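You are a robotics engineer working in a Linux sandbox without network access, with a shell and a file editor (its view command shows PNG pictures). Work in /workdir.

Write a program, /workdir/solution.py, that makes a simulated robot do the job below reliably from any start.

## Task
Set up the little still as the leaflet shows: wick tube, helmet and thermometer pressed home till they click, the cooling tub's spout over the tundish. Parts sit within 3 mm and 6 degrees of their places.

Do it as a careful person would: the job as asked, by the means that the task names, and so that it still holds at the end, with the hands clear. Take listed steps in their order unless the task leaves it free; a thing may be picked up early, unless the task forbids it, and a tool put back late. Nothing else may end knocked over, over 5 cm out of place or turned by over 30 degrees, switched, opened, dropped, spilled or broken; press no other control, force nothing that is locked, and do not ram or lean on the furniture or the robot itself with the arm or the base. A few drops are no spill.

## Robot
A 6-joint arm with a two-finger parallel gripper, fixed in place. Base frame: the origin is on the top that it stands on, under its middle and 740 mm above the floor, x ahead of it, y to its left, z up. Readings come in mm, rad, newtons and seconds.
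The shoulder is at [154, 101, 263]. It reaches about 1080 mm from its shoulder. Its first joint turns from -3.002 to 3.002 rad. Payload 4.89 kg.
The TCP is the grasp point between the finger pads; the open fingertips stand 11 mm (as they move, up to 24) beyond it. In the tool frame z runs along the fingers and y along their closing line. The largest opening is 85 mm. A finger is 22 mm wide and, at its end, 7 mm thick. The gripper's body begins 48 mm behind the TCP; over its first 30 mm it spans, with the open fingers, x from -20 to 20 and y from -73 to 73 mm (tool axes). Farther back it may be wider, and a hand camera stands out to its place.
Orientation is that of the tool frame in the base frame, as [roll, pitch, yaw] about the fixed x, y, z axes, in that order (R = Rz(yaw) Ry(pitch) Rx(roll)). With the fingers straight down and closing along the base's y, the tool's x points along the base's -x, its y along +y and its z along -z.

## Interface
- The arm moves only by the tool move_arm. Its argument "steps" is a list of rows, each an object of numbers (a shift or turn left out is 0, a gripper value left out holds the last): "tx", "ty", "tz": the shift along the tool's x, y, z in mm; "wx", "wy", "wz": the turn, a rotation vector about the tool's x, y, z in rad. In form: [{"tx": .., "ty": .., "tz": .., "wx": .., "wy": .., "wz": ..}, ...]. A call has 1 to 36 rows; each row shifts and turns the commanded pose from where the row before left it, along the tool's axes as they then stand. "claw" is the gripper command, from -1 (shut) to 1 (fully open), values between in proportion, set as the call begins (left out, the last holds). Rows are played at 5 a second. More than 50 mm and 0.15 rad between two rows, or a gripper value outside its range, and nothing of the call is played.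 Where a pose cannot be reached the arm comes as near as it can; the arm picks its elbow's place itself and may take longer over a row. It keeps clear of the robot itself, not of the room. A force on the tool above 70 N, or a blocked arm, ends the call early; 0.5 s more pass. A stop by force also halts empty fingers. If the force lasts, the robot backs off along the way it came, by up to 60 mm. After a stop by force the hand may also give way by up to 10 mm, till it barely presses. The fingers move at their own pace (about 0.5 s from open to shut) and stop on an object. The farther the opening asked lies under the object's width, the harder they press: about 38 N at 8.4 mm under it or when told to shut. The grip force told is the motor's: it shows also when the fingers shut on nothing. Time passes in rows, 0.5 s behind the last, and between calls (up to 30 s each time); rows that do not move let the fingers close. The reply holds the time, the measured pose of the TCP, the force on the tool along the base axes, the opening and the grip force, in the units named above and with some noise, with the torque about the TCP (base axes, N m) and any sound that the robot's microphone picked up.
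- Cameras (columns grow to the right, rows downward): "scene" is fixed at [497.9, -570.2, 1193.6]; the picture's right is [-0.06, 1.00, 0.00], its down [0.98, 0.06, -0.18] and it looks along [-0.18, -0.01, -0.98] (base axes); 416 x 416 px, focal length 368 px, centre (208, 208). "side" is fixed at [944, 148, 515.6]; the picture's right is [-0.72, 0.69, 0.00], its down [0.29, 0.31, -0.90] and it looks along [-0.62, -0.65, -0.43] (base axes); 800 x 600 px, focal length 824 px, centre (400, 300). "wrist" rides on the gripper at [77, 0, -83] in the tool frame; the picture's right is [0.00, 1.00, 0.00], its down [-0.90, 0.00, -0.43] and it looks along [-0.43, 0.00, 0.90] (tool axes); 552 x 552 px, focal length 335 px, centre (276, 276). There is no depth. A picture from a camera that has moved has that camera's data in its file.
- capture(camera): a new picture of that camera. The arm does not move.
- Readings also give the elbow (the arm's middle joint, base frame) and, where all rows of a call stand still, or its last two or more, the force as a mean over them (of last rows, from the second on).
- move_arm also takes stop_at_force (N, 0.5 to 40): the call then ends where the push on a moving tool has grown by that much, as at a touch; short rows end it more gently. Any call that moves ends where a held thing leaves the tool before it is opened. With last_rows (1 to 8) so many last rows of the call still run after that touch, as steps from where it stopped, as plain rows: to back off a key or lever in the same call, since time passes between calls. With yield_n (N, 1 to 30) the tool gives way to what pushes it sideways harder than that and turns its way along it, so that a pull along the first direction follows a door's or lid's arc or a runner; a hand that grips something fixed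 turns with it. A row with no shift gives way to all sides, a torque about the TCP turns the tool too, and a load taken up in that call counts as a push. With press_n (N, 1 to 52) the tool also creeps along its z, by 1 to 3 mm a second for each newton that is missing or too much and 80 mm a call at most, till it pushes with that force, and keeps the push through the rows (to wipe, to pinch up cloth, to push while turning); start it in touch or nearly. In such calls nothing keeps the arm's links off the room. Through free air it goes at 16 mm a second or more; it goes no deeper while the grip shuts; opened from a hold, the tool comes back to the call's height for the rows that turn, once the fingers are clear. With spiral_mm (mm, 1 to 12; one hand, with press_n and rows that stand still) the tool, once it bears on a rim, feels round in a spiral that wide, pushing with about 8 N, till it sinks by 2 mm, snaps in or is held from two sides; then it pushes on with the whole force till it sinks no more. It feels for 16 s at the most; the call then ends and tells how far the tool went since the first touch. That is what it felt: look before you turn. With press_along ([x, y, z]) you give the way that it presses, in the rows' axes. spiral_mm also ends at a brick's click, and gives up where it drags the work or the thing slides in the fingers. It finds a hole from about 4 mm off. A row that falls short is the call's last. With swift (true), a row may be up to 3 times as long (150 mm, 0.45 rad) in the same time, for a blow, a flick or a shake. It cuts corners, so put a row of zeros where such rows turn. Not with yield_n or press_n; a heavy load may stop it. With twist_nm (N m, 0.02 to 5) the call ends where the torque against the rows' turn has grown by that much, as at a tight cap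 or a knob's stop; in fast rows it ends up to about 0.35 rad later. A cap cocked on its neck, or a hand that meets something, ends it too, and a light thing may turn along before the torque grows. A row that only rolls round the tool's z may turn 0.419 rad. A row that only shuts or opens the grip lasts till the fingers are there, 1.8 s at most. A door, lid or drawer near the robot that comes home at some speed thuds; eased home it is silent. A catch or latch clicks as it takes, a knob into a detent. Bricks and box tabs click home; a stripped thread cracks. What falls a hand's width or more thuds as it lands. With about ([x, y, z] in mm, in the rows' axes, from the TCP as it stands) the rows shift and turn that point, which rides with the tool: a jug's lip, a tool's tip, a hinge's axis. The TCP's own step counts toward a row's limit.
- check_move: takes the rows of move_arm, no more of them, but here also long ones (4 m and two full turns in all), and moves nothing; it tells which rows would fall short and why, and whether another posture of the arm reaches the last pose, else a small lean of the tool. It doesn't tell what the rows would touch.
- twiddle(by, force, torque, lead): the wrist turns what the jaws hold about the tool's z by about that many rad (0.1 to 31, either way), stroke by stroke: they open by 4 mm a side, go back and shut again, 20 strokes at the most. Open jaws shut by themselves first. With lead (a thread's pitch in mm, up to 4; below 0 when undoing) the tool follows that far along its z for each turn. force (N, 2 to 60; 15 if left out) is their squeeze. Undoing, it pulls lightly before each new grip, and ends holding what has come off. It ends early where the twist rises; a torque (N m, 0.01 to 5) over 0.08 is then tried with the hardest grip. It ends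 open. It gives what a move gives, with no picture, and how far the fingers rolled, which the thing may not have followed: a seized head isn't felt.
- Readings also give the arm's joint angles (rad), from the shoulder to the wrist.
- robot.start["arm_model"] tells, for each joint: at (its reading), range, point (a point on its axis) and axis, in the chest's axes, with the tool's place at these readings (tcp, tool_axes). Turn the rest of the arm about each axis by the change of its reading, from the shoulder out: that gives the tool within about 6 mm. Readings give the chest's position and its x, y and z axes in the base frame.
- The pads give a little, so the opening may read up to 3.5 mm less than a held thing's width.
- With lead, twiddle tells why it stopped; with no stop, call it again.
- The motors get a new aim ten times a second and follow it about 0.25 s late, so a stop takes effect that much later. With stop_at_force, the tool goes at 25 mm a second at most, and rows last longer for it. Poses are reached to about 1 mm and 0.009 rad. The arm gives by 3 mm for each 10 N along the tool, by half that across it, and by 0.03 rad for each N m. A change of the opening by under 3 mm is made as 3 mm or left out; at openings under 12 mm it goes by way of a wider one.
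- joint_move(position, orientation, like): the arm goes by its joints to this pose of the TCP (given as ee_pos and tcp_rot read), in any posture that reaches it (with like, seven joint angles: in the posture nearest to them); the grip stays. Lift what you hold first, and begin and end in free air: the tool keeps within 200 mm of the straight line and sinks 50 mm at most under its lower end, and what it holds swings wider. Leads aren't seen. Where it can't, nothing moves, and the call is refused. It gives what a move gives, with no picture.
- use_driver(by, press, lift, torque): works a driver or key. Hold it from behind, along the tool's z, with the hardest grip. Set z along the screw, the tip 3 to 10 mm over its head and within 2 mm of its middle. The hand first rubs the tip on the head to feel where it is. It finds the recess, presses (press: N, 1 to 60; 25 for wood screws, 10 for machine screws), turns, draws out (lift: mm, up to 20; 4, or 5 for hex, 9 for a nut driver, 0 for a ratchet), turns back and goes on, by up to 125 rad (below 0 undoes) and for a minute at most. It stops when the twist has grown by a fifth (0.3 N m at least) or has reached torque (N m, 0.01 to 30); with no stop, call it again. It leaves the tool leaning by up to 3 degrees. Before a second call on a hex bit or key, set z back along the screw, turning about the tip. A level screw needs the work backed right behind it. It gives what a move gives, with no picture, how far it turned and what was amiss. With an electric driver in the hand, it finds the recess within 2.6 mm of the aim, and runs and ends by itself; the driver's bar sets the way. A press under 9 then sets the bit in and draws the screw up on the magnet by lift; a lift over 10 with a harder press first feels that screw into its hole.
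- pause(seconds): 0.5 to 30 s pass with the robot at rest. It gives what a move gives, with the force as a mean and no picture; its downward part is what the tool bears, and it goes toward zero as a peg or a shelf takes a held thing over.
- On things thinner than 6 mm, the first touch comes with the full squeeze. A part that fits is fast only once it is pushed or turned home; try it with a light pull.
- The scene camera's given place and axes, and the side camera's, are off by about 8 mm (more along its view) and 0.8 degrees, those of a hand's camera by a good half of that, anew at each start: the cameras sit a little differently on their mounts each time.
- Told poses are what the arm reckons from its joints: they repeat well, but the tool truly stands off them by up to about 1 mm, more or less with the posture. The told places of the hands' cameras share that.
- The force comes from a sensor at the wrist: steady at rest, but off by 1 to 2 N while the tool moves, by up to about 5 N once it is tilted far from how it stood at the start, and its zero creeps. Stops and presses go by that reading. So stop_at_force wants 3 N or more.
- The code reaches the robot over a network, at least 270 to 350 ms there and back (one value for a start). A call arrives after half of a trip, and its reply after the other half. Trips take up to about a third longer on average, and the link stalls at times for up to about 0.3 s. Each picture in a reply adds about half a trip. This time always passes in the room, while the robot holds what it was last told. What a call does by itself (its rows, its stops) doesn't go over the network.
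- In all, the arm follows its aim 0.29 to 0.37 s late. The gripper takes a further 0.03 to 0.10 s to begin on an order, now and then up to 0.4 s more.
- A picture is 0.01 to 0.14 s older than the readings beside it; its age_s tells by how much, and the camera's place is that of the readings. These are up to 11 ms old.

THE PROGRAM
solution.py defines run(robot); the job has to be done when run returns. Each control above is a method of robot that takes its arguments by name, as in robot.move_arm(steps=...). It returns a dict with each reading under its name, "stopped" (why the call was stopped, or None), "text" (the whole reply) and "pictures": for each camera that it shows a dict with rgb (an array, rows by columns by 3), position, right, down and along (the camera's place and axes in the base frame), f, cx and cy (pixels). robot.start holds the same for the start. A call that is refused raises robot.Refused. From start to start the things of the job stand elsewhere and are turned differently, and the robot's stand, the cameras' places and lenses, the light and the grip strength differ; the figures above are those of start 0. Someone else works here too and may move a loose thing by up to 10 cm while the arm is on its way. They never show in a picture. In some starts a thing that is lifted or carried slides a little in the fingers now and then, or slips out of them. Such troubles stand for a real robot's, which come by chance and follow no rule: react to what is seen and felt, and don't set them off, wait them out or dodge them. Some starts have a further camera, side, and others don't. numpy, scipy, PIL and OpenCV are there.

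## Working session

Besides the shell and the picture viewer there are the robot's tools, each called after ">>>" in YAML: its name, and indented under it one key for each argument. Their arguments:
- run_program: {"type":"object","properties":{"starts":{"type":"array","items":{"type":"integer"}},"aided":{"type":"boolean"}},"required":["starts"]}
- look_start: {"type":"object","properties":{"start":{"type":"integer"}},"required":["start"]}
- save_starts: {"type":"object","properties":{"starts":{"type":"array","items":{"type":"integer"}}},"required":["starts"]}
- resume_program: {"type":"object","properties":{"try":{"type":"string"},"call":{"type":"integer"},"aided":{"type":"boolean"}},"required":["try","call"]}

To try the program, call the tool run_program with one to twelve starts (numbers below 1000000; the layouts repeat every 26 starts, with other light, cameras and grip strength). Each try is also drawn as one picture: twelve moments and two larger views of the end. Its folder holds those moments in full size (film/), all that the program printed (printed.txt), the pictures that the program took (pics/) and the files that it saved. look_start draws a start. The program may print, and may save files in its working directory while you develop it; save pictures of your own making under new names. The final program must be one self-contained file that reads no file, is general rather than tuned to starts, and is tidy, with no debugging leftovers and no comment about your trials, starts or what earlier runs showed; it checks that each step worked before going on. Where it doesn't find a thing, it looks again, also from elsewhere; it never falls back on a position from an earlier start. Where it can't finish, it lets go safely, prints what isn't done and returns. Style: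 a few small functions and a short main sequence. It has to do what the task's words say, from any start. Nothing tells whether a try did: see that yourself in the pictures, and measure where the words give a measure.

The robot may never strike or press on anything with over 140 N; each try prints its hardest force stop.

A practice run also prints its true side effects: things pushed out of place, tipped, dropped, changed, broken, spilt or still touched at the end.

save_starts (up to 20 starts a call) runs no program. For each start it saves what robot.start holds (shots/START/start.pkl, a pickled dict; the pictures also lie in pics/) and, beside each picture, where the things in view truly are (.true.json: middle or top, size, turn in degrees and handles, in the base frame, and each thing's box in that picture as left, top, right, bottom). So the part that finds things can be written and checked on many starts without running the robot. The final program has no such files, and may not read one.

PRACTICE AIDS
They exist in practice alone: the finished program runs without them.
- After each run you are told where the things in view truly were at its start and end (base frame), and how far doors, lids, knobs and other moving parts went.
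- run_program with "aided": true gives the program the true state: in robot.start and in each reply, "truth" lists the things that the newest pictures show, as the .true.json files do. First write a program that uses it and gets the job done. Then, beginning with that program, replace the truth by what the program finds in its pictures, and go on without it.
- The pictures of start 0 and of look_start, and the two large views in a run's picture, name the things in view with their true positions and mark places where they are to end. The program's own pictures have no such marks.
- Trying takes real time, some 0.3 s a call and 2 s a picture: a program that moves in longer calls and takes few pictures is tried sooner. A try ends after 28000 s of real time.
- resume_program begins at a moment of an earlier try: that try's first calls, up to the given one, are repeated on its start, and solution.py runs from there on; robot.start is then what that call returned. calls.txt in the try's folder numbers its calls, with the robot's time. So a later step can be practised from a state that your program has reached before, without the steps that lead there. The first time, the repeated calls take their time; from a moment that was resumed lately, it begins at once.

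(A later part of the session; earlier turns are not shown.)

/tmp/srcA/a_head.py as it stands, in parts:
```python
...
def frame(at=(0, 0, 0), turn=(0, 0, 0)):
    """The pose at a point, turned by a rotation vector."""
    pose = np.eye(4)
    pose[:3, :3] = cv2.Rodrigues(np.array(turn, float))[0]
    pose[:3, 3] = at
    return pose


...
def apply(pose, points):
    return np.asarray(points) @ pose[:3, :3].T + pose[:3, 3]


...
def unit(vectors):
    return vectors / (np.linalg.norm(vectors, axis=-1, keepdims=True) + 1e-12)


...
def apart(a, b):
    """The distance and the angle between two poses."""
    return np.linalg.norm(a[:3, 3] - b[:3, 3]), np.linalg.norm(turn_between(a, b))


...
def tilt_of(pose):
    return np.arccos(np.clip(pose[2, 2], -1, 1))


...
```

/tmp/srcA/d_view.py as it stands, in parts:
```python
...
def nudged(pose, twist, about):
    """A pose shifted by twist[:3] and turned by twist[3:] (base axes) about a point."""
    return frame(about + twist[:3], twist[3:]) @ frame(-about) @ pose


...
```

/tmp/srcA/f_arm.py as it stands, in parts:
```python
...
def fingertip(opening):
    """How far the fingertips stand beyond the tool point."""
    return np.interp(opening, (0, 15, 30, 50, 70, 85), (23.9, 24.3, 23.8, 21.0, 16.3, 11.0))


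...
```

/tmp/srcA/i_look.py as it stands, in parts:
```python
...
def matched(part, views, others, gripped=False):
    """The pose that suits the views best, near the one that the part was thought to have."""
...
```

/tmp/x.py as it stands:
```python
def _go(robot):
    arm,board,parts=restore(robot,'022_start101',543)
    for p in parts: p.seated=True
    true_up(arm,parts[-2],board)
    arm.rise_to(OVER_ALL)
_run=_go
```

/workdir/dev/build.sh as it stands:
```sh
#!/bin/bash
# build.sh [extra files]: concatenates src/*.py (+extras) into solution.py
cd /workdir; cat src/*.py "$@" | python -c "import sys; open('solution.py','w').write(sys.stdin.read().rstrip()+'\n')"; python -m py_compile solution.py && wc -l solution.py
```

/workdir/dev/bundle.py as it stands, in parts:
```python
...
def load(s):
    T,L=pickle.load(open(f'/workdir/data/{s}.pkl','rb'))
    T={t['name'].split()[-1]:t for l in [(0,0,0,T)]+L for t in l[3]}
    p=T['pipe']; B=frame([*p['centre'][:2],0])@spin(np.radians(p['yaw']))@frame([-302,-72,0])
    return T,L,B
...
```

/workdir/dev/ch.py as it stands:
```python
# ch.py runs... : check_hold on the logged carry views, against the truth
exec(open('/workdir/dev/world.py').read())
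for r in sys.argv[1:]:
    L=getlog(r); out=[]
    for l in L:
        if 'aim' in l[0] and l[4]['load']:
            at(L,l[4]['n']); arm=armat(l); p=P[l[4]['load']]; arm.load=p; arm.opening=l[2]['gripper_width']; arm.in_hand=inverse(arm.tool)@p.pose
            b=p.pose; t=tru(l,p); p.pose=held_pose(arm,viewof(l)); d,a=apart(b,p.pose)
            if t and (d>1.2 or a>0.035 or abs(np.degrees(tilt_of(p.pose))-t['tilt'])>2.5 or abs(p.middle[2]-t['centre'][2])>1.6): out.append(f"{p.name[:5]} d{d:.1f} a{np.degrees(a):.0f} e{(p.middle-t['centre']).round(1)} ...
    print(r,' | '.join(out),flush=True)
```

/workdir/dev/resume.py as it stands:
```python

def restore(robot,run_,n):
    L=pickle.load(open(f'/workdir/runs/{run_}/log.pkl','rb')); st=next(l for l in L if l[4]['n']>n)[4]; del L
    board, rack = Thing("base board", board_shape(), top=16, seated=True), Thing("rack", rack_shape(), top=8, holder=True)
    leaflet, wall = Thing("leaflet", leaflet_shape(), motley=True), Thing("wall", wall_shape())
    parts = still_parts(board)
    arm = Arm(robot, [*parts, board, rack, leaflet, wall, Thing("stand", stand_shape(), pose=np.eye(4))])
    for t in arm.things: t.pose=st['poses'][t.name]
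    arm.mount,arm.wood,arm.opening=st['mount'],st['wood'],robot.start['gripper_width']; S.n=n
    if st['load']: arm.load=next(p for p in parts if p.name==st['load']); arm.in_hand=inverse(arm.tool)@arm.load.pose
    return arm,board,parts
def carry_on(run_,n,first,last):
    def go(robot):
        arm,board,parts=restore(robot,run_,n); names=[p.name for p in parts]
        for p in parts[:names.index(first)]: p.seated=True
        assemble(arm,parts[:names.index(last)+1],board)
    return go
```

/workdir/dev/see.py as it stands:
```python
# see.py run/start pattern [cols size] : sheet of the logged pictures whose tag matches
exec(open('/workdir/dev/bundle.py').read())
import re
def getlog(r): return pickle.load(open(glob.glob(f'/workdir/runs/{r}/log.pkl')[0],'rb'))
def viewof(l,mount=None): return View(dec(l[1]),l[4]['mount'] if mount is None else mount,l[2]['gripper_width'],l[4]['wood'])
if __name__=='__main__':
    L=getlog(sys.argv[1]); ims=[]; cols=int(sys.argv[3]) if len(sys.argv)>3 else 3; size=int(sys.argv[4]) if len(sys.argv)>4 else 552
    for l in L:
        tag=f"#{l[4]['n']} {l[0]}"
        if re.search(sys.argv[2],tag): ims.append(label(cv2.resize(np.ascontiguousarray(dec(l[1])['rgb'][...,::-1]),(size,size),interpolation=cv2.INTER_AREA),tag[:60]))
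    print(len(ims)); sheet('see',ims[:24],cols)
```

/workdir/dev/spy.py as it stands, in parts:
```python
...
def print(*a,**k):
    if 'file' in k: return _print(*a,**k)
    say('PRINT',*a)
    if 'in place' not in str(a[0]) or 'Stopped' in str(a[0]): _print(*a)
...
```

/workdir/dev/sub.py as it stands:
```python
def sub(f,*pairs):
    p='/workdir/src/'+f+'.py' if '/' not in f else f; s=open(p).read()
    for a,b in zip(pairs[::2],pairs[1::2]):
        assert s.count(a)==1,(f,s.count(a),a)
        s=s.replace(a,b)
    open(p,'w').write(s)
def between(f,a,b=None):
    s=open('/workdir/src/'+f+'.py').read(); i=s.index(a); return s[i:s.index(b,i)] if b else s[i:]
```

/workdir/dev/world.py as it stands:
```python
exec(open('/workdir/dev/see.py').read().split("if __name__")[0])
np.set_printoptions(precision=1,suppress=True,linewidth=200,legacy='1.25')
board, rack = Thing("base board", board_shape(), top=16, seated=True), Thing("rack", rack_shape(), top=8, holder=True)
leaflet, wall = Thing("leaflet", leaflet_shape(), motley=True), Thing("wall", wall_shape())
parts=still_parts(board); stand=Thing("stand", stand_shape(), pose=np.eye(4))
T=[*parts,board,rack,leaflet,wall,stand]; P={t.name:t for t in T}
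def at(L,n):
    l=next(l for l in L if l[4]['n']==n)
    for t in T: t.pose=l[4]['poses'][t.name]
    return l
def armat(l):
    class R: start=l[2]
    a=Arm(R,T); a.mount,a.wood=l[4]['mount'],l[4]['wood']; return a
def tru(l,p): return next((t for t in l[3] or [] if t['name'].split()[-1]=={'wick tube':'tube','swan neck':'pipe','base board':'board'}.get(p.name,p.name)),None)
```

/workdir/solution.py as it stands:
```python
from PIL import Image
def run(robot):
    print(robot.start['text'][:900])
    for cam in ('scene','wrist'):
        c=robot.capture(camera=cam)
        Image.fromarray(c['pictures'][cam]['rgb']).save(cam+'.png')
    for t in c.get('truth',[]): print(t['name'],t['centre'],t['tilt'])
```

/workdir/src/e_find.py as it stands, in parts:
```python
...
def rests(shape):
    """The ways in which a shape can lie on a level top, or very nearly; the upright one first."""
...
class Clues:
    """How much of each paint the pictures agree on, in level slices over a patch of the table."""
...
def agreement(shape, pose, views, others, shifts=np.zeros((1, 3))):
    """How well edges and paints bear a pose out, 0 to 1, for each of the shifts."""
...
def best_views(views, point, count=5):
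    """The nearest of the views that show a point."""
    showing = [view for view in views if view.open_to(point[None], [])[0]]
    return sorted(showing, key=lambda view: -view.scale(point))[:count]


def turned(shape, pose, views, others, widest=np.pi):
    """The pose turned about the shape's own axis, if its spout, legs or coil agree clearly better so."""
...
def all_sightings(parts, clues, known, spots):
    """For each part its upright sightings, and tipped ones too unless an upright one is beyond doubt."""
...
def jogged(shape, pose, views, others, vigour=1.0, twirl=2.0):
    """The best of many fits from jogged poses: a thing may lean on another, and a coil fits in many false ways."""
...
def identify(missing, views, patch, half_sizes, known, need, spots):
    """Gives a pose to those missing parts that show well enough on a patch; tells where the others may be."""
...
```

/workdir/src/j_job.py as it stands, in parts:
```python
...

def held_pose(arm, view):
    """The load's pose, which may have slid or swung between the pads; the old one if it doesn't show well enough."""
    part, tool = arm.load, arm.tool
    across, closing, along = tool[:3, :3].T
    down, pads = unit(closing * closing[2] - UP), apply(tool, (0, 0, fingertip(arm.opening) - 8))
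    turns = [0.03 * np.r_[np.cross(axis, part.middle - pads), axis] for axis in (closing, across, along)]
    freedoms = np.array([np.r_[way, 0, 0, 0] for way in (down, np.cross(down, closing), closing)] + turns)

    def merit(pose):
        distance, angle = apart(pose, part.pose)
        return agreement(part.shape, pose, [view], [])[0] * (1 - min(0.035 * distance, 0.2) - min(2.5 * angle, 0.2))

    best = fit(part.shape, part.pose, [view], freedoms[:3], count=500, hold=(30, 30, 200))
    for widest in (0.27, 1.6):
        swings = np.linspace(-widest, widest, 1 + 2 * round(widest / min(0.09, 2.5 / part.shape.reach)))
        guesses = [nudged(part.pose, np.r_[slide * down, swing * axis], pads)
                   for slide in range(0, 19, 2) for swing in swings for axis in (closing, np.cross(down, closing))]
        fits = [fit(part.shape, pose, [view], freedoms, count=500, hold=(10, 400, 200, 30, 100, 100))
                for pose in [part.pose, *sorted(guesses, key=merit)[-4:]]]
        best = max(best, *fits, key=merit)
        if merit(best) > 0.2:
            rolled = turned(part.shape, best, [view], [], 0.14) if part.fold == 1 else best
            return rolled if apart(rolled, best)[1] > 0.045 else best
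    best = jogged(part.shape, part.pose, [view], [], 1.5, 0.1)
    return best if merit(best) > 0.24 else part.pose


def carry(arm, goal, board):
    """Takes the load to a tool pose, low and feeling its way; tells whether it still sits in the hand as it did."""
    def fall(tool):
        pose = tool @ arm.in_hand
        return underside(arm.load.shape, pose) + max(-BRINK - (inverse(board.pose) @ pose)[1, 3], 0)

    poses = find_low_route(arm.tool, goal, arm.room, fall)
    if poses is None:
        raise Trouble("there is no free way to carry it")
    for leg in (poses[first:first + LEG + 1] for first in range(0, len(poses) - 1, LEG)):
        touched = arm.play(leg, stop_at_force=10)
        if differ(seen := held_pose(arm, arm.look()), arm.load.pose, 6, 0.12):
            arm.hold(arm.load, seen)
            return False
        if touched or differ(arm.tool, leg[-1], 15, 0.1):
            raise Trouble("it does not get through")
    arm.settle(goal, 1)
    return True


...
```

```bash
cd /workdir && export OMP_NUM_THREADS=1 OPENBLAS_NUM_THREADS=1 && python - <<'EOF'
exec(open('dev/sub.py').read())
sub('j_job',between('j_job','def held_pose','def carry'),'''def credit(distance, angle):
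    """How readily it is believed that a load has moved so far in the fingers."""
    return 1 - np.minimum(0.035 * distance, 0.2) - min(2.5 * angle, 0.2)


def swung(part, view, pads, down, closing):
    """The likeliest few poses of a part that has slid down between the pads and swung about them."""
    swings = np.arange(-60, 61) * min(0.09, 2.5 / part.shape.reach)
    turns = [a * closing + b * np.cross(down, closing) for a, b in itertools.product(swings, swings)
             if np.hypot(a, b) < (0.28 if a and b else 1.6)]
    slides, guesses = np.arange(0, 19, 2), []
    for turn in turns:
        pose = nudged(part.pose, np.r_[0, 0, 0, turn], pads)
        scores = agreement(part.shape, pose, [view], [], np.outer(slides, down)) * credit(slides, np.linalg.norm(turn))
        guesses.append((scores.max(), frame(slides[scores.argmax()] * down) @ pose))
    return [pose for _, pose in sorted(guesses, key=lambda guess: -guess[0])[:6]]


def held_pose(arm, view):
    """The load's pose as a view shows it; the one that it was thought to have if it doesn't show well enough."""
    part, tool = arm.load, arm.tool
    across, closing, along = tool[:3, :3].T
    down, pads = unit(closing * closing[2] - UP), apply(tool, (0, 0, fingertip(arm.opening) - 8))
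    turns = [0.03 * np.r_[np.cross(axis, part.middle - pads), axis] for axis in (closing, across, along)]
    freedoms = np.array([np.r_[way, 0, 0, 0] for way in (down, np.cross(down, closing), closing)] + turns)

    def merit(pose):
        return agreement(part.shape, pose, [view], [])[0] * credit(*apart(pose, part.pose))

    fits = [fit(part.shape, pose, [view], freedoms, count=500, hold=(10, 400, 200, 30, 100, 100))
            for pose in [part.pose, *swung(part, view, pads, down, closing)]]
    best = max(fit(part.shape, part.pose, [view], freedoms[:3], count=500, hold=(30, 30, 200)), *fits, key=merit)
    if merit(best) < 0.2:
        best = max((jogged(part.shape, pose, [view], [], 1.5, 0.1) for pose in (part.pose, best)), key=merit)
        return best if merit(best) > 0.23 else part.pose
    rolled = turned(part.shape, best, [view], [], 0.14) if part.fold == 1 else best
    return rolled if apart(rolled, best)[1] > 0.045 else best


''')
EOF
cat > /tmp/v7.py <<'EOF'
exec(open('/workdir/dev/world.py').read())
class A: pass
for v,tool,pose,c,tilt in pickle.load(open('/tmp/droop.pkl','rb')):
    a=A(); a.load=p=P['trivet']; p.pose=pose; a.tool=tool; a.opening=13.4; t=time.time()
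    q=held_pose(a,v); print(apply(q,p.shape.middle)-c,np.degrees(tilt_of(q)),tilt,agreement(p.shape,q,[v],[])*100,time.time()-t)
EOF
python /tmp/v7.py; (time python dev/ch.py 034_start178 034_start163 034_start170 034_start179 034_start180 031_start153 031_start148 031_start155) 2>&1 | cut -c1-400
```

```text
[0.2 0.6 0.6] 13.978168705404075 13 [42.2] 0.6664009094238281
[ 0.1  1.2 -1.1] 34.93484212338205 35 [41.6] 0.6775414943695068
[ 0.9  0.  -3.5] 33.24044902913616 35 [37.6] 0.6674332618713379
034_start178 trive d2.9 a5 e[-0.7  0.  -0.1] t1/1 | trive d4.5 a5 e[-1.1 -0.7  0.3] t2/1 | trive d3.9 a6 e[-0.1 -0.3  0.7] t2/2 | trive d4.2 a6 e[-0.4  0.2 -0.2] t2/1 | trive d0.7 a0 e[-0.3 -0.4 -2.3] t0/0
034_start163 
034_start170 worm d4.7 a3 e[ 0.3  0.3 -0.1] t3/2
034_start179 helme d2.6 a0 e[ 1.1  0.3 -0.5] t0/0 | worm d6.2 a0 e[ 1.3 -0.2  0.8] t0/0 | therm d1.9 a1 e[1.4 0.  3. ] t1/0
034_start180 trive d18.6 a14 e[0.2 0.6 0.6] t14/13 | worm d0.3 a0 e[-1.4 -1.7 -0.9] t1/6
031_start153 trive d1.4 a0 e[-0.4  0.2  0.6] t0/0 | therm d2.4 a0 e[-0.3 -0.5  2.3] t0/1
031_start148 trive d2.2 a0 e[-0.6 -0.3 -2. ] t1/1 | boile d5.8 a0 e[ 0.8 -0.7 -0.5] t0/0 | flask d0.1 a0 e[ 0.3 -0.6  2.5] t0/2 | flask d0.2 a0 e[ 0.3 -0.4  3.1] t0/1 | tundi d1.6 a0 e[1.1 0.7 0.8] t0/0
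031_start155 trive d2.4 a0 e[-1.4  0.7 -2.7] t1/0 | worm d0.1 a0 e[ 0.7 -0.3 -3.7] t0/1

real	1m3.246s
user	1m2.889s
sys	0m0.279s
```

```bash
cd /workdir && export OMP_NUM_THREADS=1 OPENBLAS_NUM_THREADS=1; (nohup python dev/ch.py 034_start159 034_start160 034_start164 034_start166 031_start143 031_start144 031_start146 031_start149 031_start151 031_start152 029_start130 029_start131 029_start132 029_start133 029_start136 029_start139 029_start141 029_start142 > /tmp/chA.txt 2>&1 &); echo "_run=carry_on('034_start178',112,'trivet','boiler')" > /tmp/x.py && dev/build.sh dev/spy.py dev/resume.py /tmp/x.py; sed -n '110,114p' runs/034_start178/calls.txt; tail -2 /tmp/idtA.txt
```

```text
2382 solution.py
110 278.6 s move_arm
111 278.9 s capture
112 286.7 s move_arm
113 287.1 s capture
114 290.1 s move_arm
031_start148 43s worm MISSING t0 hunch [0, 1]
031_start153 52s worm MISSING t0 hunch [0, 1] | thermometer [-1.1  5.2 -6.5] t28/180
```

>>> resume_program:
  try: "034_start178"
  call: 112
  aided: true

```text
start 178: the program ran to its end; ended at 478 s after 84 calls; force stops 0; side effects: none; picture: runs/038_start178/film.png
truly, at the start (base frame, mm): spirit burner middle [442.0, -588.0, 16.0], turned -71.0 degrees; iron trivet middle [255.0, -909.0, 35.0], turned -1.0 degrees; copper boiler middle [240.0, -738.0, 36.0], turned 66.0 degrees; mash sieve middle [440.0, -421.0, 16.0], turned -23.0 degrees; sample flask middle [280.0, -3.0, 22.0], turned 62.0 degrees; enamel tundish middle [394.0, -290.0, 16.0], turned -178.0 degrees; cooling tub middle [460.0, -200.0, 34.0], turned 27.0 degrees; copper worm middle [175.0, -415.0, 20.0], turned -93.0 degrees; swan neck pipe middle [230.0, -201.0, 53.0], turned 90.0 degrees; brass wick tube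 middle [384.0, -239.0, 10.0], turned -128.0 degrees; copper helmet middle [372.0, -826.0, 35.0], turned -140.0 degrees; still thermometer middle [525.0, -514.0, 12.0], turned -157.0 degrees
truly, at the end (base frame, mm): spirit burner middle [290.0, -579.0, 32.0], turned -86.0 degrees; iron trivet middle [290.0, -581.0, 51.0], turned -30.0 degrees; copper boiler middle [290.0, -580.0, 116.0], turned 67.0 degrees; mash sieve middle [440.0, -421.0, 16.0], turned -23.0 degrees; sample flask middle [280.0, -3.0, 22.0], turned 62.0 degrees; enamel tundish middle [394.0, -290.0, 16.0], turned -178.0 degrees; cooling tub middle [460.0, -200.0, 34.0], turned 27.0 degrees; copper worm middle [175.0, -415.0, 20.0], turned -93.0 degrees; swan neck pipe middle [230.0, -201.0, 53.0], turned 90.0 degrees; copper helmet middle [372.0, -826.0, 35.0], turned -140.0 degrees; still thermometer middle [525.0, -514.0, 12.0], turned -157.0 degrees; leaflet middle [-6.0, -794.0, 133.0], turned 86.0 degrees
```

```bash
cd /workdir && cut -c1-220 runs/038_start178/trace.txt; cat /tmp/chA.txt | cut -c1-400; grep -n "thermometer" runs/031_start153/trace.txt | head -5 | cut -c1-250
```

```text
#112 == trivet 286.7 try 0 err [-0.3  0.5  0. ] tilt 0.0/0 yaw 0.3
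#112   plan_move cost 0.7 w 14.5 lift 14 lean 0/0 at [ 255.2 -865.7   80.3]
#117   locate 0.51 moved [0.8 0.5 0. ] err [0.4 1.  0. ] tilt 0.0/0 yaw 0.0
#120   locate 0.42 moved [ 0.1 -0.   0. ] err [0.5 1.  0. ] tilt 0.0/0 yaw 0.0
#126   locate 0.42 moved [-0.  1.  0.] err [0.4 1.  0. ] tilt 0.0/0 yaw -0.0
#127   take width 12.8 F [ 0.1 -0.5 -1.7]
#129   held_pose (transit) 0.04->0.45 d 24.6 a 16.8 err [ 0.8  0.5 -0.3] tilt 16.9/17
#129   carry False calls 2 16s
#134   carry True calls 5 25s
#135   held_pose 0.40->0.42 d 0.4 a 0.1 err [ 0.2  0.3 -0. ] tilt 0.1/0 yaw -0.2
#135   sighted base board [ 0.1 -0.2] + [0.2 0.1]
#140   lower True [ 0.4  0.  -0.7] F [0.  0.  0.9]
#142   press clicked False sank [ 0.1 -0.1 -0.3] calls 2 F [-0.9  2.7 11.5]
#146   seat True [ 0.5 -0.1 -1.1] F [-0.1 -0.1  5.6]
#151   misfit trivet 0.11 score 0.53 crown [ 0.2 -0.1 -0.3] err [ 0.1  0.4 -0.2] tilt 0.3/0 yaw 0.1
#151   sighted trivet [0. 0.] + [0.1 0. ]
#151 PRINT trivet: in place
#151 == boiler 385.8 try 0 err [-0.4  0.3  0. ] tilt 0.0/0
#151   plan_move cost 0.7 w 56 lift 14 lean 0/0 at [ 239.6 -737.7   78.6]
#156   locate 0.73 moved [0.2 0.1 0. ] err [-0.2  0.4  0. ] tilt 0.0/0
#162   locate 0.60 moved [0.2 0.  0. ] err [-0.1  0.5  0. ] tilt 0.0/0
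#168   locate 0.63 moved [0.  0.1 0. ] err [-0.   0.6  0. ] tilt 0.0/0
#169   take width 55.7 F [-0.1 -0.6 -2.1]
#174   carry True calls 5 20s
#175   held_pose 0.57->0.63 d 0.4 a 0.0 err [ 0.2  0.8 -0.4] tilt 0.1/0
#175   sighted trivet [-0.3 -0.2] + [-0.1  0.1]
#180   lower True [-0.   0.3 -0.2] F [-0.3 -0.3 -0.2]
#183   press clicked False sank [-0.3 -0.7 -0.1] calls 3 F [-1.   0.3 16.5]
#187   seat True [ 0.1  0.5 -0.7] F [-1.   0.   3.8]
#192   misfit boiler 0.24 score 0.69 crown [ 0.   0.7 -0.2] err [ 0.   1.  -0.2] tilt 0.2/0
#192   sighted boiler [0. 0.] + [-0. -0.]
#192 PRINT boiler: in place
#196   misfit boiler 0.24 score 0.68 crown [ 0.1  0.7 -0.4] err [ 0.2  0.9 -0.4] tilt 0.2/0
#196   recheck 
#196 END 477.3 28.035574798
034_start159 trive d1.3 a1 e[ 0.2 -0.3 -0.8] t1/1
034_start160 worm d1.5 a0 e[1.  0.  0.7] t1/1
034_start164 
034_start166 
031_start143 tundi d3.8 a0 e[0.9 0.  0.5] t0/0 | tub d2.2 a2 e[-0.8 -0.2  0.3] t2/0
031_start144 helme d5.7 a0 e[ 0.  -0.5 -1. ] t0/0 | tub d6.1 a3 e[-0.6 -0.6  0.5] t0/1
031_start146 
031_start149 trive d0.4 a0 e[-0.4  0.2  2.5] t0/1 | boile d1.6 a0 e[ 0.2  0.7 -0.5] t0/0 | tub d1.9 a0 e[ 1.8  0.4 -1.8] t1/0 | worm d2.9 a7 e[1.9 0.7 2.9] t1/0
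031_start151 wick  d1.9 a0 e[ 1.8 -0.4 -1.5] t0/0 | trive d0.2 a0 e[-0.   1.6 -1.9] t1/1
031_start152 tub d4.4 a4 e[ 0.1 -0.3  2.8] t0/1 | worm d3.6 a7 e[ 0.3 -1.8  3. ] t2/1 | worm d1.6 a16 e[0.2 0.1 1.4] t1/0
029_start130 wick  d0.6 a0 e[-0.5  0.  -1.7] t1/2
029_start131 
029_start132 
029_start133 
029_start136 tub d2.2 a2 e[-0.3  0.4 -0.3] t3/0
029_start139 
029_start141 
029_start142 tub d2.3 a3 e[-1.3  0.4  0.4] t3/0
8:#36   identify found [('burner', 0.65), ('wick tube', 0.67), ('trivet', 0.63), ('boiler', 0.77), ('sieve', 0.72), ('helmet', 0.78), ('flask', 0.74), ('tundish', 0.61), ('tub', 0.68)] missing ['worm', 'thermometer'] 48s
10:#36   identify found [('thermometer', 0.65)] missing ['worm'] 22s
26:#42      thermometer err [-0.1  1.3 -0.1] tilt 179.6/180
248:#644   study thermometer err [-0.   1.   0.5] tilt 179.8/180
249:#644 == thermometer 1472.9 try 0 err [-0.   1.   0.5] tilt 179.8/180
```

```bash
cd /workdir && export OMP_NUM_THREADS=1 OPENBLAS_NUM_THREADS=1 && sed 's/p.pose=held_pose(arm,viewof(l))/check_hold(arm,viewof(l))/' dev/ch.py > /tmp/ch_old.py; (SRC=/workdir/dev/src_034 python dev/idt.py 031_start153 034_start166 > /tmp/idtB.txt &) ; SRC=/workdir/dev/src_034 python /tmp/ch_old.py 031_start143 031_start144 031_start149 031_start152 029_start136 029_start142 | cut -c1-400; sleep 60; cat /tmp/idtB.txt
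```

```text
Traceback (most recent call last):
  File "/tmp/ch_old.py", line 2, in <module>
    exec(open('/workdir/dev/world.py').read())
    ~~~~^^^^^^^^^^^^^^^^^^^^^^^^^^^^^^^^^^^^^^
  File "<string>", line 4, in <module>
TypeError: Thing.__init__() got an unexpected keyword argument 'motley'
Traceback (most recent call last):
  File "/workdir/dev/idt.py", line 2, in <module>
    exec(open('/workdir/dev/world.py').read())
    ~~~~^^^^^^^^^^^^^^^^^^^^^^^^^^^^^^^^^^^^^^
  File "<string>", line 4, in <module>
TypeError: Thing.__init__() got an unexpected keyword argument 'motley'
```

```bash
cd /workdir && export OMP_NUM_THREADS=1 OPENBLAS_NUM_THREADS=1 && sed -i 's/Thing("leaflet", leaflet_shape(), motley=True), Thing("wall", wall_shape())/Thing("leaflet", leaflet_shape()), Thing("wall", wall_shape()); leaflet.motley=leaflet.printed=True/' dev/world.py; (SRC=/workdir/dev/src_034 python dev/idt.py 031_start153 034_start166 > /tmp/idtB.txt &) ; SRC=/workdir/dev/src_034 python /tmp/ch_old.py 031_start143 031_start144 031_start149 031_start152 029_start136 029_start142 | cut -c1-400; sleep 70; cat /tmp/idtB.txt
```

```text
031_start143 tundi d3.8 a0 e[0.9 0.  0.5] t0/0
031_start144 helme d4.7 a0 e[ 0.1 -0.3  0.1] t1/0 | tub d6.1 a3 e[-0.6 -0.6  0.5] t0/1
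031_start149 trive d0.4 a0 e[-0.4  0.2  2.5] t0/1 | boile d1.6 a0 e[ 0.2  0.7 -0.5] t0/0 | tub d1.9 a0 e[ 1.8  0.4 -1.8] t1/0 | worm d2.0 a0 e[ 1.2  1.6 -1.8] t0/0
031_start152 tub d4.4 a4 e[ 0.1 -0.3  2.8] t0/1
029_start136 
029_start142 
031_start153 48s worm MISSING t0 hunch [0, 1] | thermometer [-1.1  5.2 -6.5] t28/180
034_start166 42s wick tube MISSING t90 hunch [3, 4] | worm MISSING t0 hunch [0, 1]
```

```bash
cd /workdir && export OMP_NUM_THREADS=1 OPENBLAS_NUM_THREADS=1 && python - <<'EOF'
exec(open('dev/sub.py').read())
sub('j_job','''    """The likeliest few poses of a part that has slid down between the pads and swung about them."""
''','''    """The likeliest few poses of a part that has slid and swung between the pads, or drooped to one side of them."""
''','''    turns = [a * closing + b * np.cross(down, closing) for a, b in itertools.product(swings, swings)
''','''    droops = swings if abs((part.middle - pads) @ closing) > 25 else [0]
    turns = [a * closing + b * np.cross(down, closing) for a, b in itertools.product(swings, droops)
''')
EOF
python /tmp/v7.py & python dev/ch.py 031_start143 031_start144 031_start149 031_start152 029_start136 029_start142 034_start170 | cut -c1-400
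cat > /tmp/v8.py <<'EOF'
exec(open('/workdir/dev/world.py').read())
L=getlog('031_start153'); p=P['thermometer']
l=next(l for l in L if l[0].startswith('burner')); at(L,l[4]['n'])
S=[x for x in L if x[4]['n']<l[4]['n'] and ('survey' in x[0] or 'circle' in x[0] or 'find_board' in x[0])]
V=[viewof(x,l[4]['mount']) for x in S]; true=p.pose; c=p.middle; p.pose=None; O=[t for t in T if t.pose is not None]
H=all_sightings([p],Clues(V,frame(c*(1,1,0)),(60,60),3,O),O,2)[p]
print([(round(s,2),round(np.degrees(tilt_of(q)))) for s,q in H], [round(np.degrees(tilt_of(q))) for q in rests(p.shape)])
near=best_views(V,c); print('true',agreement(p.shape,true,near,O)*100)
for x in parts:
    if not x.bridges_to: x.pose=None
identify([x for x in parts if x.pose is None],V,board.pose,TABLE,[t for t in T if t.pose is not None],0.5,4); print(p.pose is not None and np.degrees(tilt_of(p.pose)))
identify([x for x in parts if x.pose is None],V,board.pose,TABLE,[t for t in T if t.pose is not None],0.45,10); wrong=p.pose; print(np.degrees(tilt_of(p.pose)),agreement(p.shape,wrong,near,O)*100)
ls=[x for x in L if x[0].startswith('thermometer') and 'study' in x[0]][:3]; at(L,ls[0][4]['n']); W=[viewof(x) for x in ls]; p.pose=wrong; O=[t for t in T if t.pose is not None and t is not p]
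q=jogged(p.shape,matched(p,W,O),W,O); print('study',np.degrees(tilt_of(q)),agreement(p.shape,q,W,O)*100,agreement(p.shape,true,W,O)*100)
EOF
python /tmp/v8.py
```

```text
[0.2 0.6 0.6] 13.978168705404075 13 [42.2] 0.5943071842193604
[ 0.1  1.2 -1.1] 34.93484212338205 35 [41.6] 0.6221346855163574
[ 0.9  0.  -3.5] 33.24044902913616 35 [37.6] 0.585482120513916
031_start143 tundi d3.8 a0 e[0.9 0.  0.5] t0/0
031_start144 helme d5.7 a0 e[ 0.  -0.5 -1. ] t0/0 | tub d6.1 a3 e[-0.6 -0.6  0.5] t0/1
031_start149 trive d0.4 a0 e[-0.4  0.2  2.5] t0/1 | boile d1.6 a0 e[ 0.2  0.7 -0.5] t0/0 | tub d1.9 a0 e[ 1.8  0.4 -1.8] t1/0 | worm d2.9 a7 e[1.9 0.7 2.9] t1/0
031_start152 tub d4.4 a4 e[ 0.1 -0.3  2.8] t0/1 | worm d1.6 a16 e[0.2 0.1 1.4] t1/0
029_start136 
029_start142 
034_start170 worm d4.7 a3 e[ 0.3  0.3 -0.1] t3/2
[(0.57, 180), (0.57, 180), (0.38, 48), (0.37, 48), (0.37, 48), (0.36, 48), (0.29, 0)] [0, 48, 90, 180]
true [64.8]
28.473964923078153Traceback (most recent call last):
  File "/tmp/v8.py", line 12, in <module>
    identify([x for x in parts if x.pose is None],V,board.pose,TABLE,[t for t in T if t.pose is not None],0.45,10); wrong=p.pose; print(np.degrees(tilt_of(p.pose)),agreement(p.shape,wrong,near,O)*100)
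                                                                                                                                                                    ~~~~~~~~~^^^^^^^^^^^^^^^^^^^^^^
  File "/workdir/src/e_find.py", line 120, in agreement
    points, normals = view.outline(shape, pose, others, 120)
                      ~~~~~~~~~~~~^^^^^^^^^^^^^^^^^^^^^^^^^^
  File "/workdir/src/d_view.py", line 136, in outline
    seen = self.open_to(points, others)
  File "/workdir/src/d_view.py", line 130, in open_to
    return (sample(self.free, self.project(points)[None])[0] > 0.99) & ~hidden(points, self.pose[:3, 3], others)
                                                                        ~~~~~~^^^^^^^^^^^^^^^^^^^^^^^^^^^^^^^^^^
  File "/workdir/src/d_view.py", line 81, in hidden
    away = eye - thing.middle
                 ^^^^^^^^^^^^
  File "/workdir/src/c_parts.py", line 145, in middle
    return apply(self.pose, self.shape.middle)
  File "/workdir/src/a_head.py", line 55, in apply
    return np.asarray(points) @ pose[:3, :3].T + pose[:3, 3]
                                ~~~~^^^^^^^^
TypeError: 'NoneType' object is not subscriptable
```

```bash
cd /workdir && ls && wc -l src/*.py && cat dev/build.sh && python dev/lint.py <(cat src/*.py) | grep -v "unused local"
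```

```text
__pycache__
data
dev
logs
pics
runs
shots
solution.py
src
start0
view
   108 src/a_head.py
   140 src/b_model.py
   231 src/c_parts.py
   223 src/d_view.py
   288 src/e_find.py
   114 src/f_arm.py
   355 src/g_plan.py
   183 src/h_move.py
   225 src/i_look.py
   397 src/j_job.py
  2264 total
#!/bin/bash
# build.sh [extra files]: concatenates src/*.py (+extras) into solution.py
cd /workdir; cat src/*.py "$@" | python -c "import sys; open('solution.py','w').write(sys.stdin.read().rstrip()+'\n')"; python -m py_compile solution.py && wc -l solution.py
undefined set()
unused set()
unused attrs set() set()
lines >120: 0 max 120
long functions [('planner', 29), ('low_way', 25)]
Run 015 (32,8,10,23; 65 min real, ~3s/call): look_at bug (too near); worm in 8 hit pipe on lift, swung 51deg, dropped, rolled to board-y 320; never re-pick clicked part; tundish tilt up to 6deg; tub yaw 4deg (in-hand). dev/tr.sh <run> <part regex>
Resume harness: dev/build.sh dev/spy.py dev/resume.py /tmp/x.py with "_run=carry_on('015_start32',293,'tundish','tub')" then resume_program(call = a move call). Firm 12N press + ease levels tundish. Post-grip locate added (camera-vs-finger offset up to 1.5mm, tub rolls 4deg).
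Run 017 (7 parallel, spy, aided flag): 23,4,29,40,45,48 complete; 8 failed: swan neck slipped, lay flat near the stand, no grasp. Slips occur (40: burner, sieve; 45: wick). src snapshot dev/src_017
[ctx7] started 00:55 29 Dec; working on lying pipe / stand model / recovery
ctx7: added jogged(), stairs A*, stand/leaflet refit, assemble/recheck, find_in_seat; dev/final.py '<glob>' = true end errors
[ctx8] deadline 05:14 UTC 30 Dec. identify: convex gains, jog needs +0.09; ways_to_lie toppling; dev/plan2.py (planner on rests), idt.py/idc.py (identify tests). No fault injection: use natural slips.
Run 018 (spy, aided flag; 8,5,7,11,16,21,24,13): all complete. src snapshot dev/src_018
```

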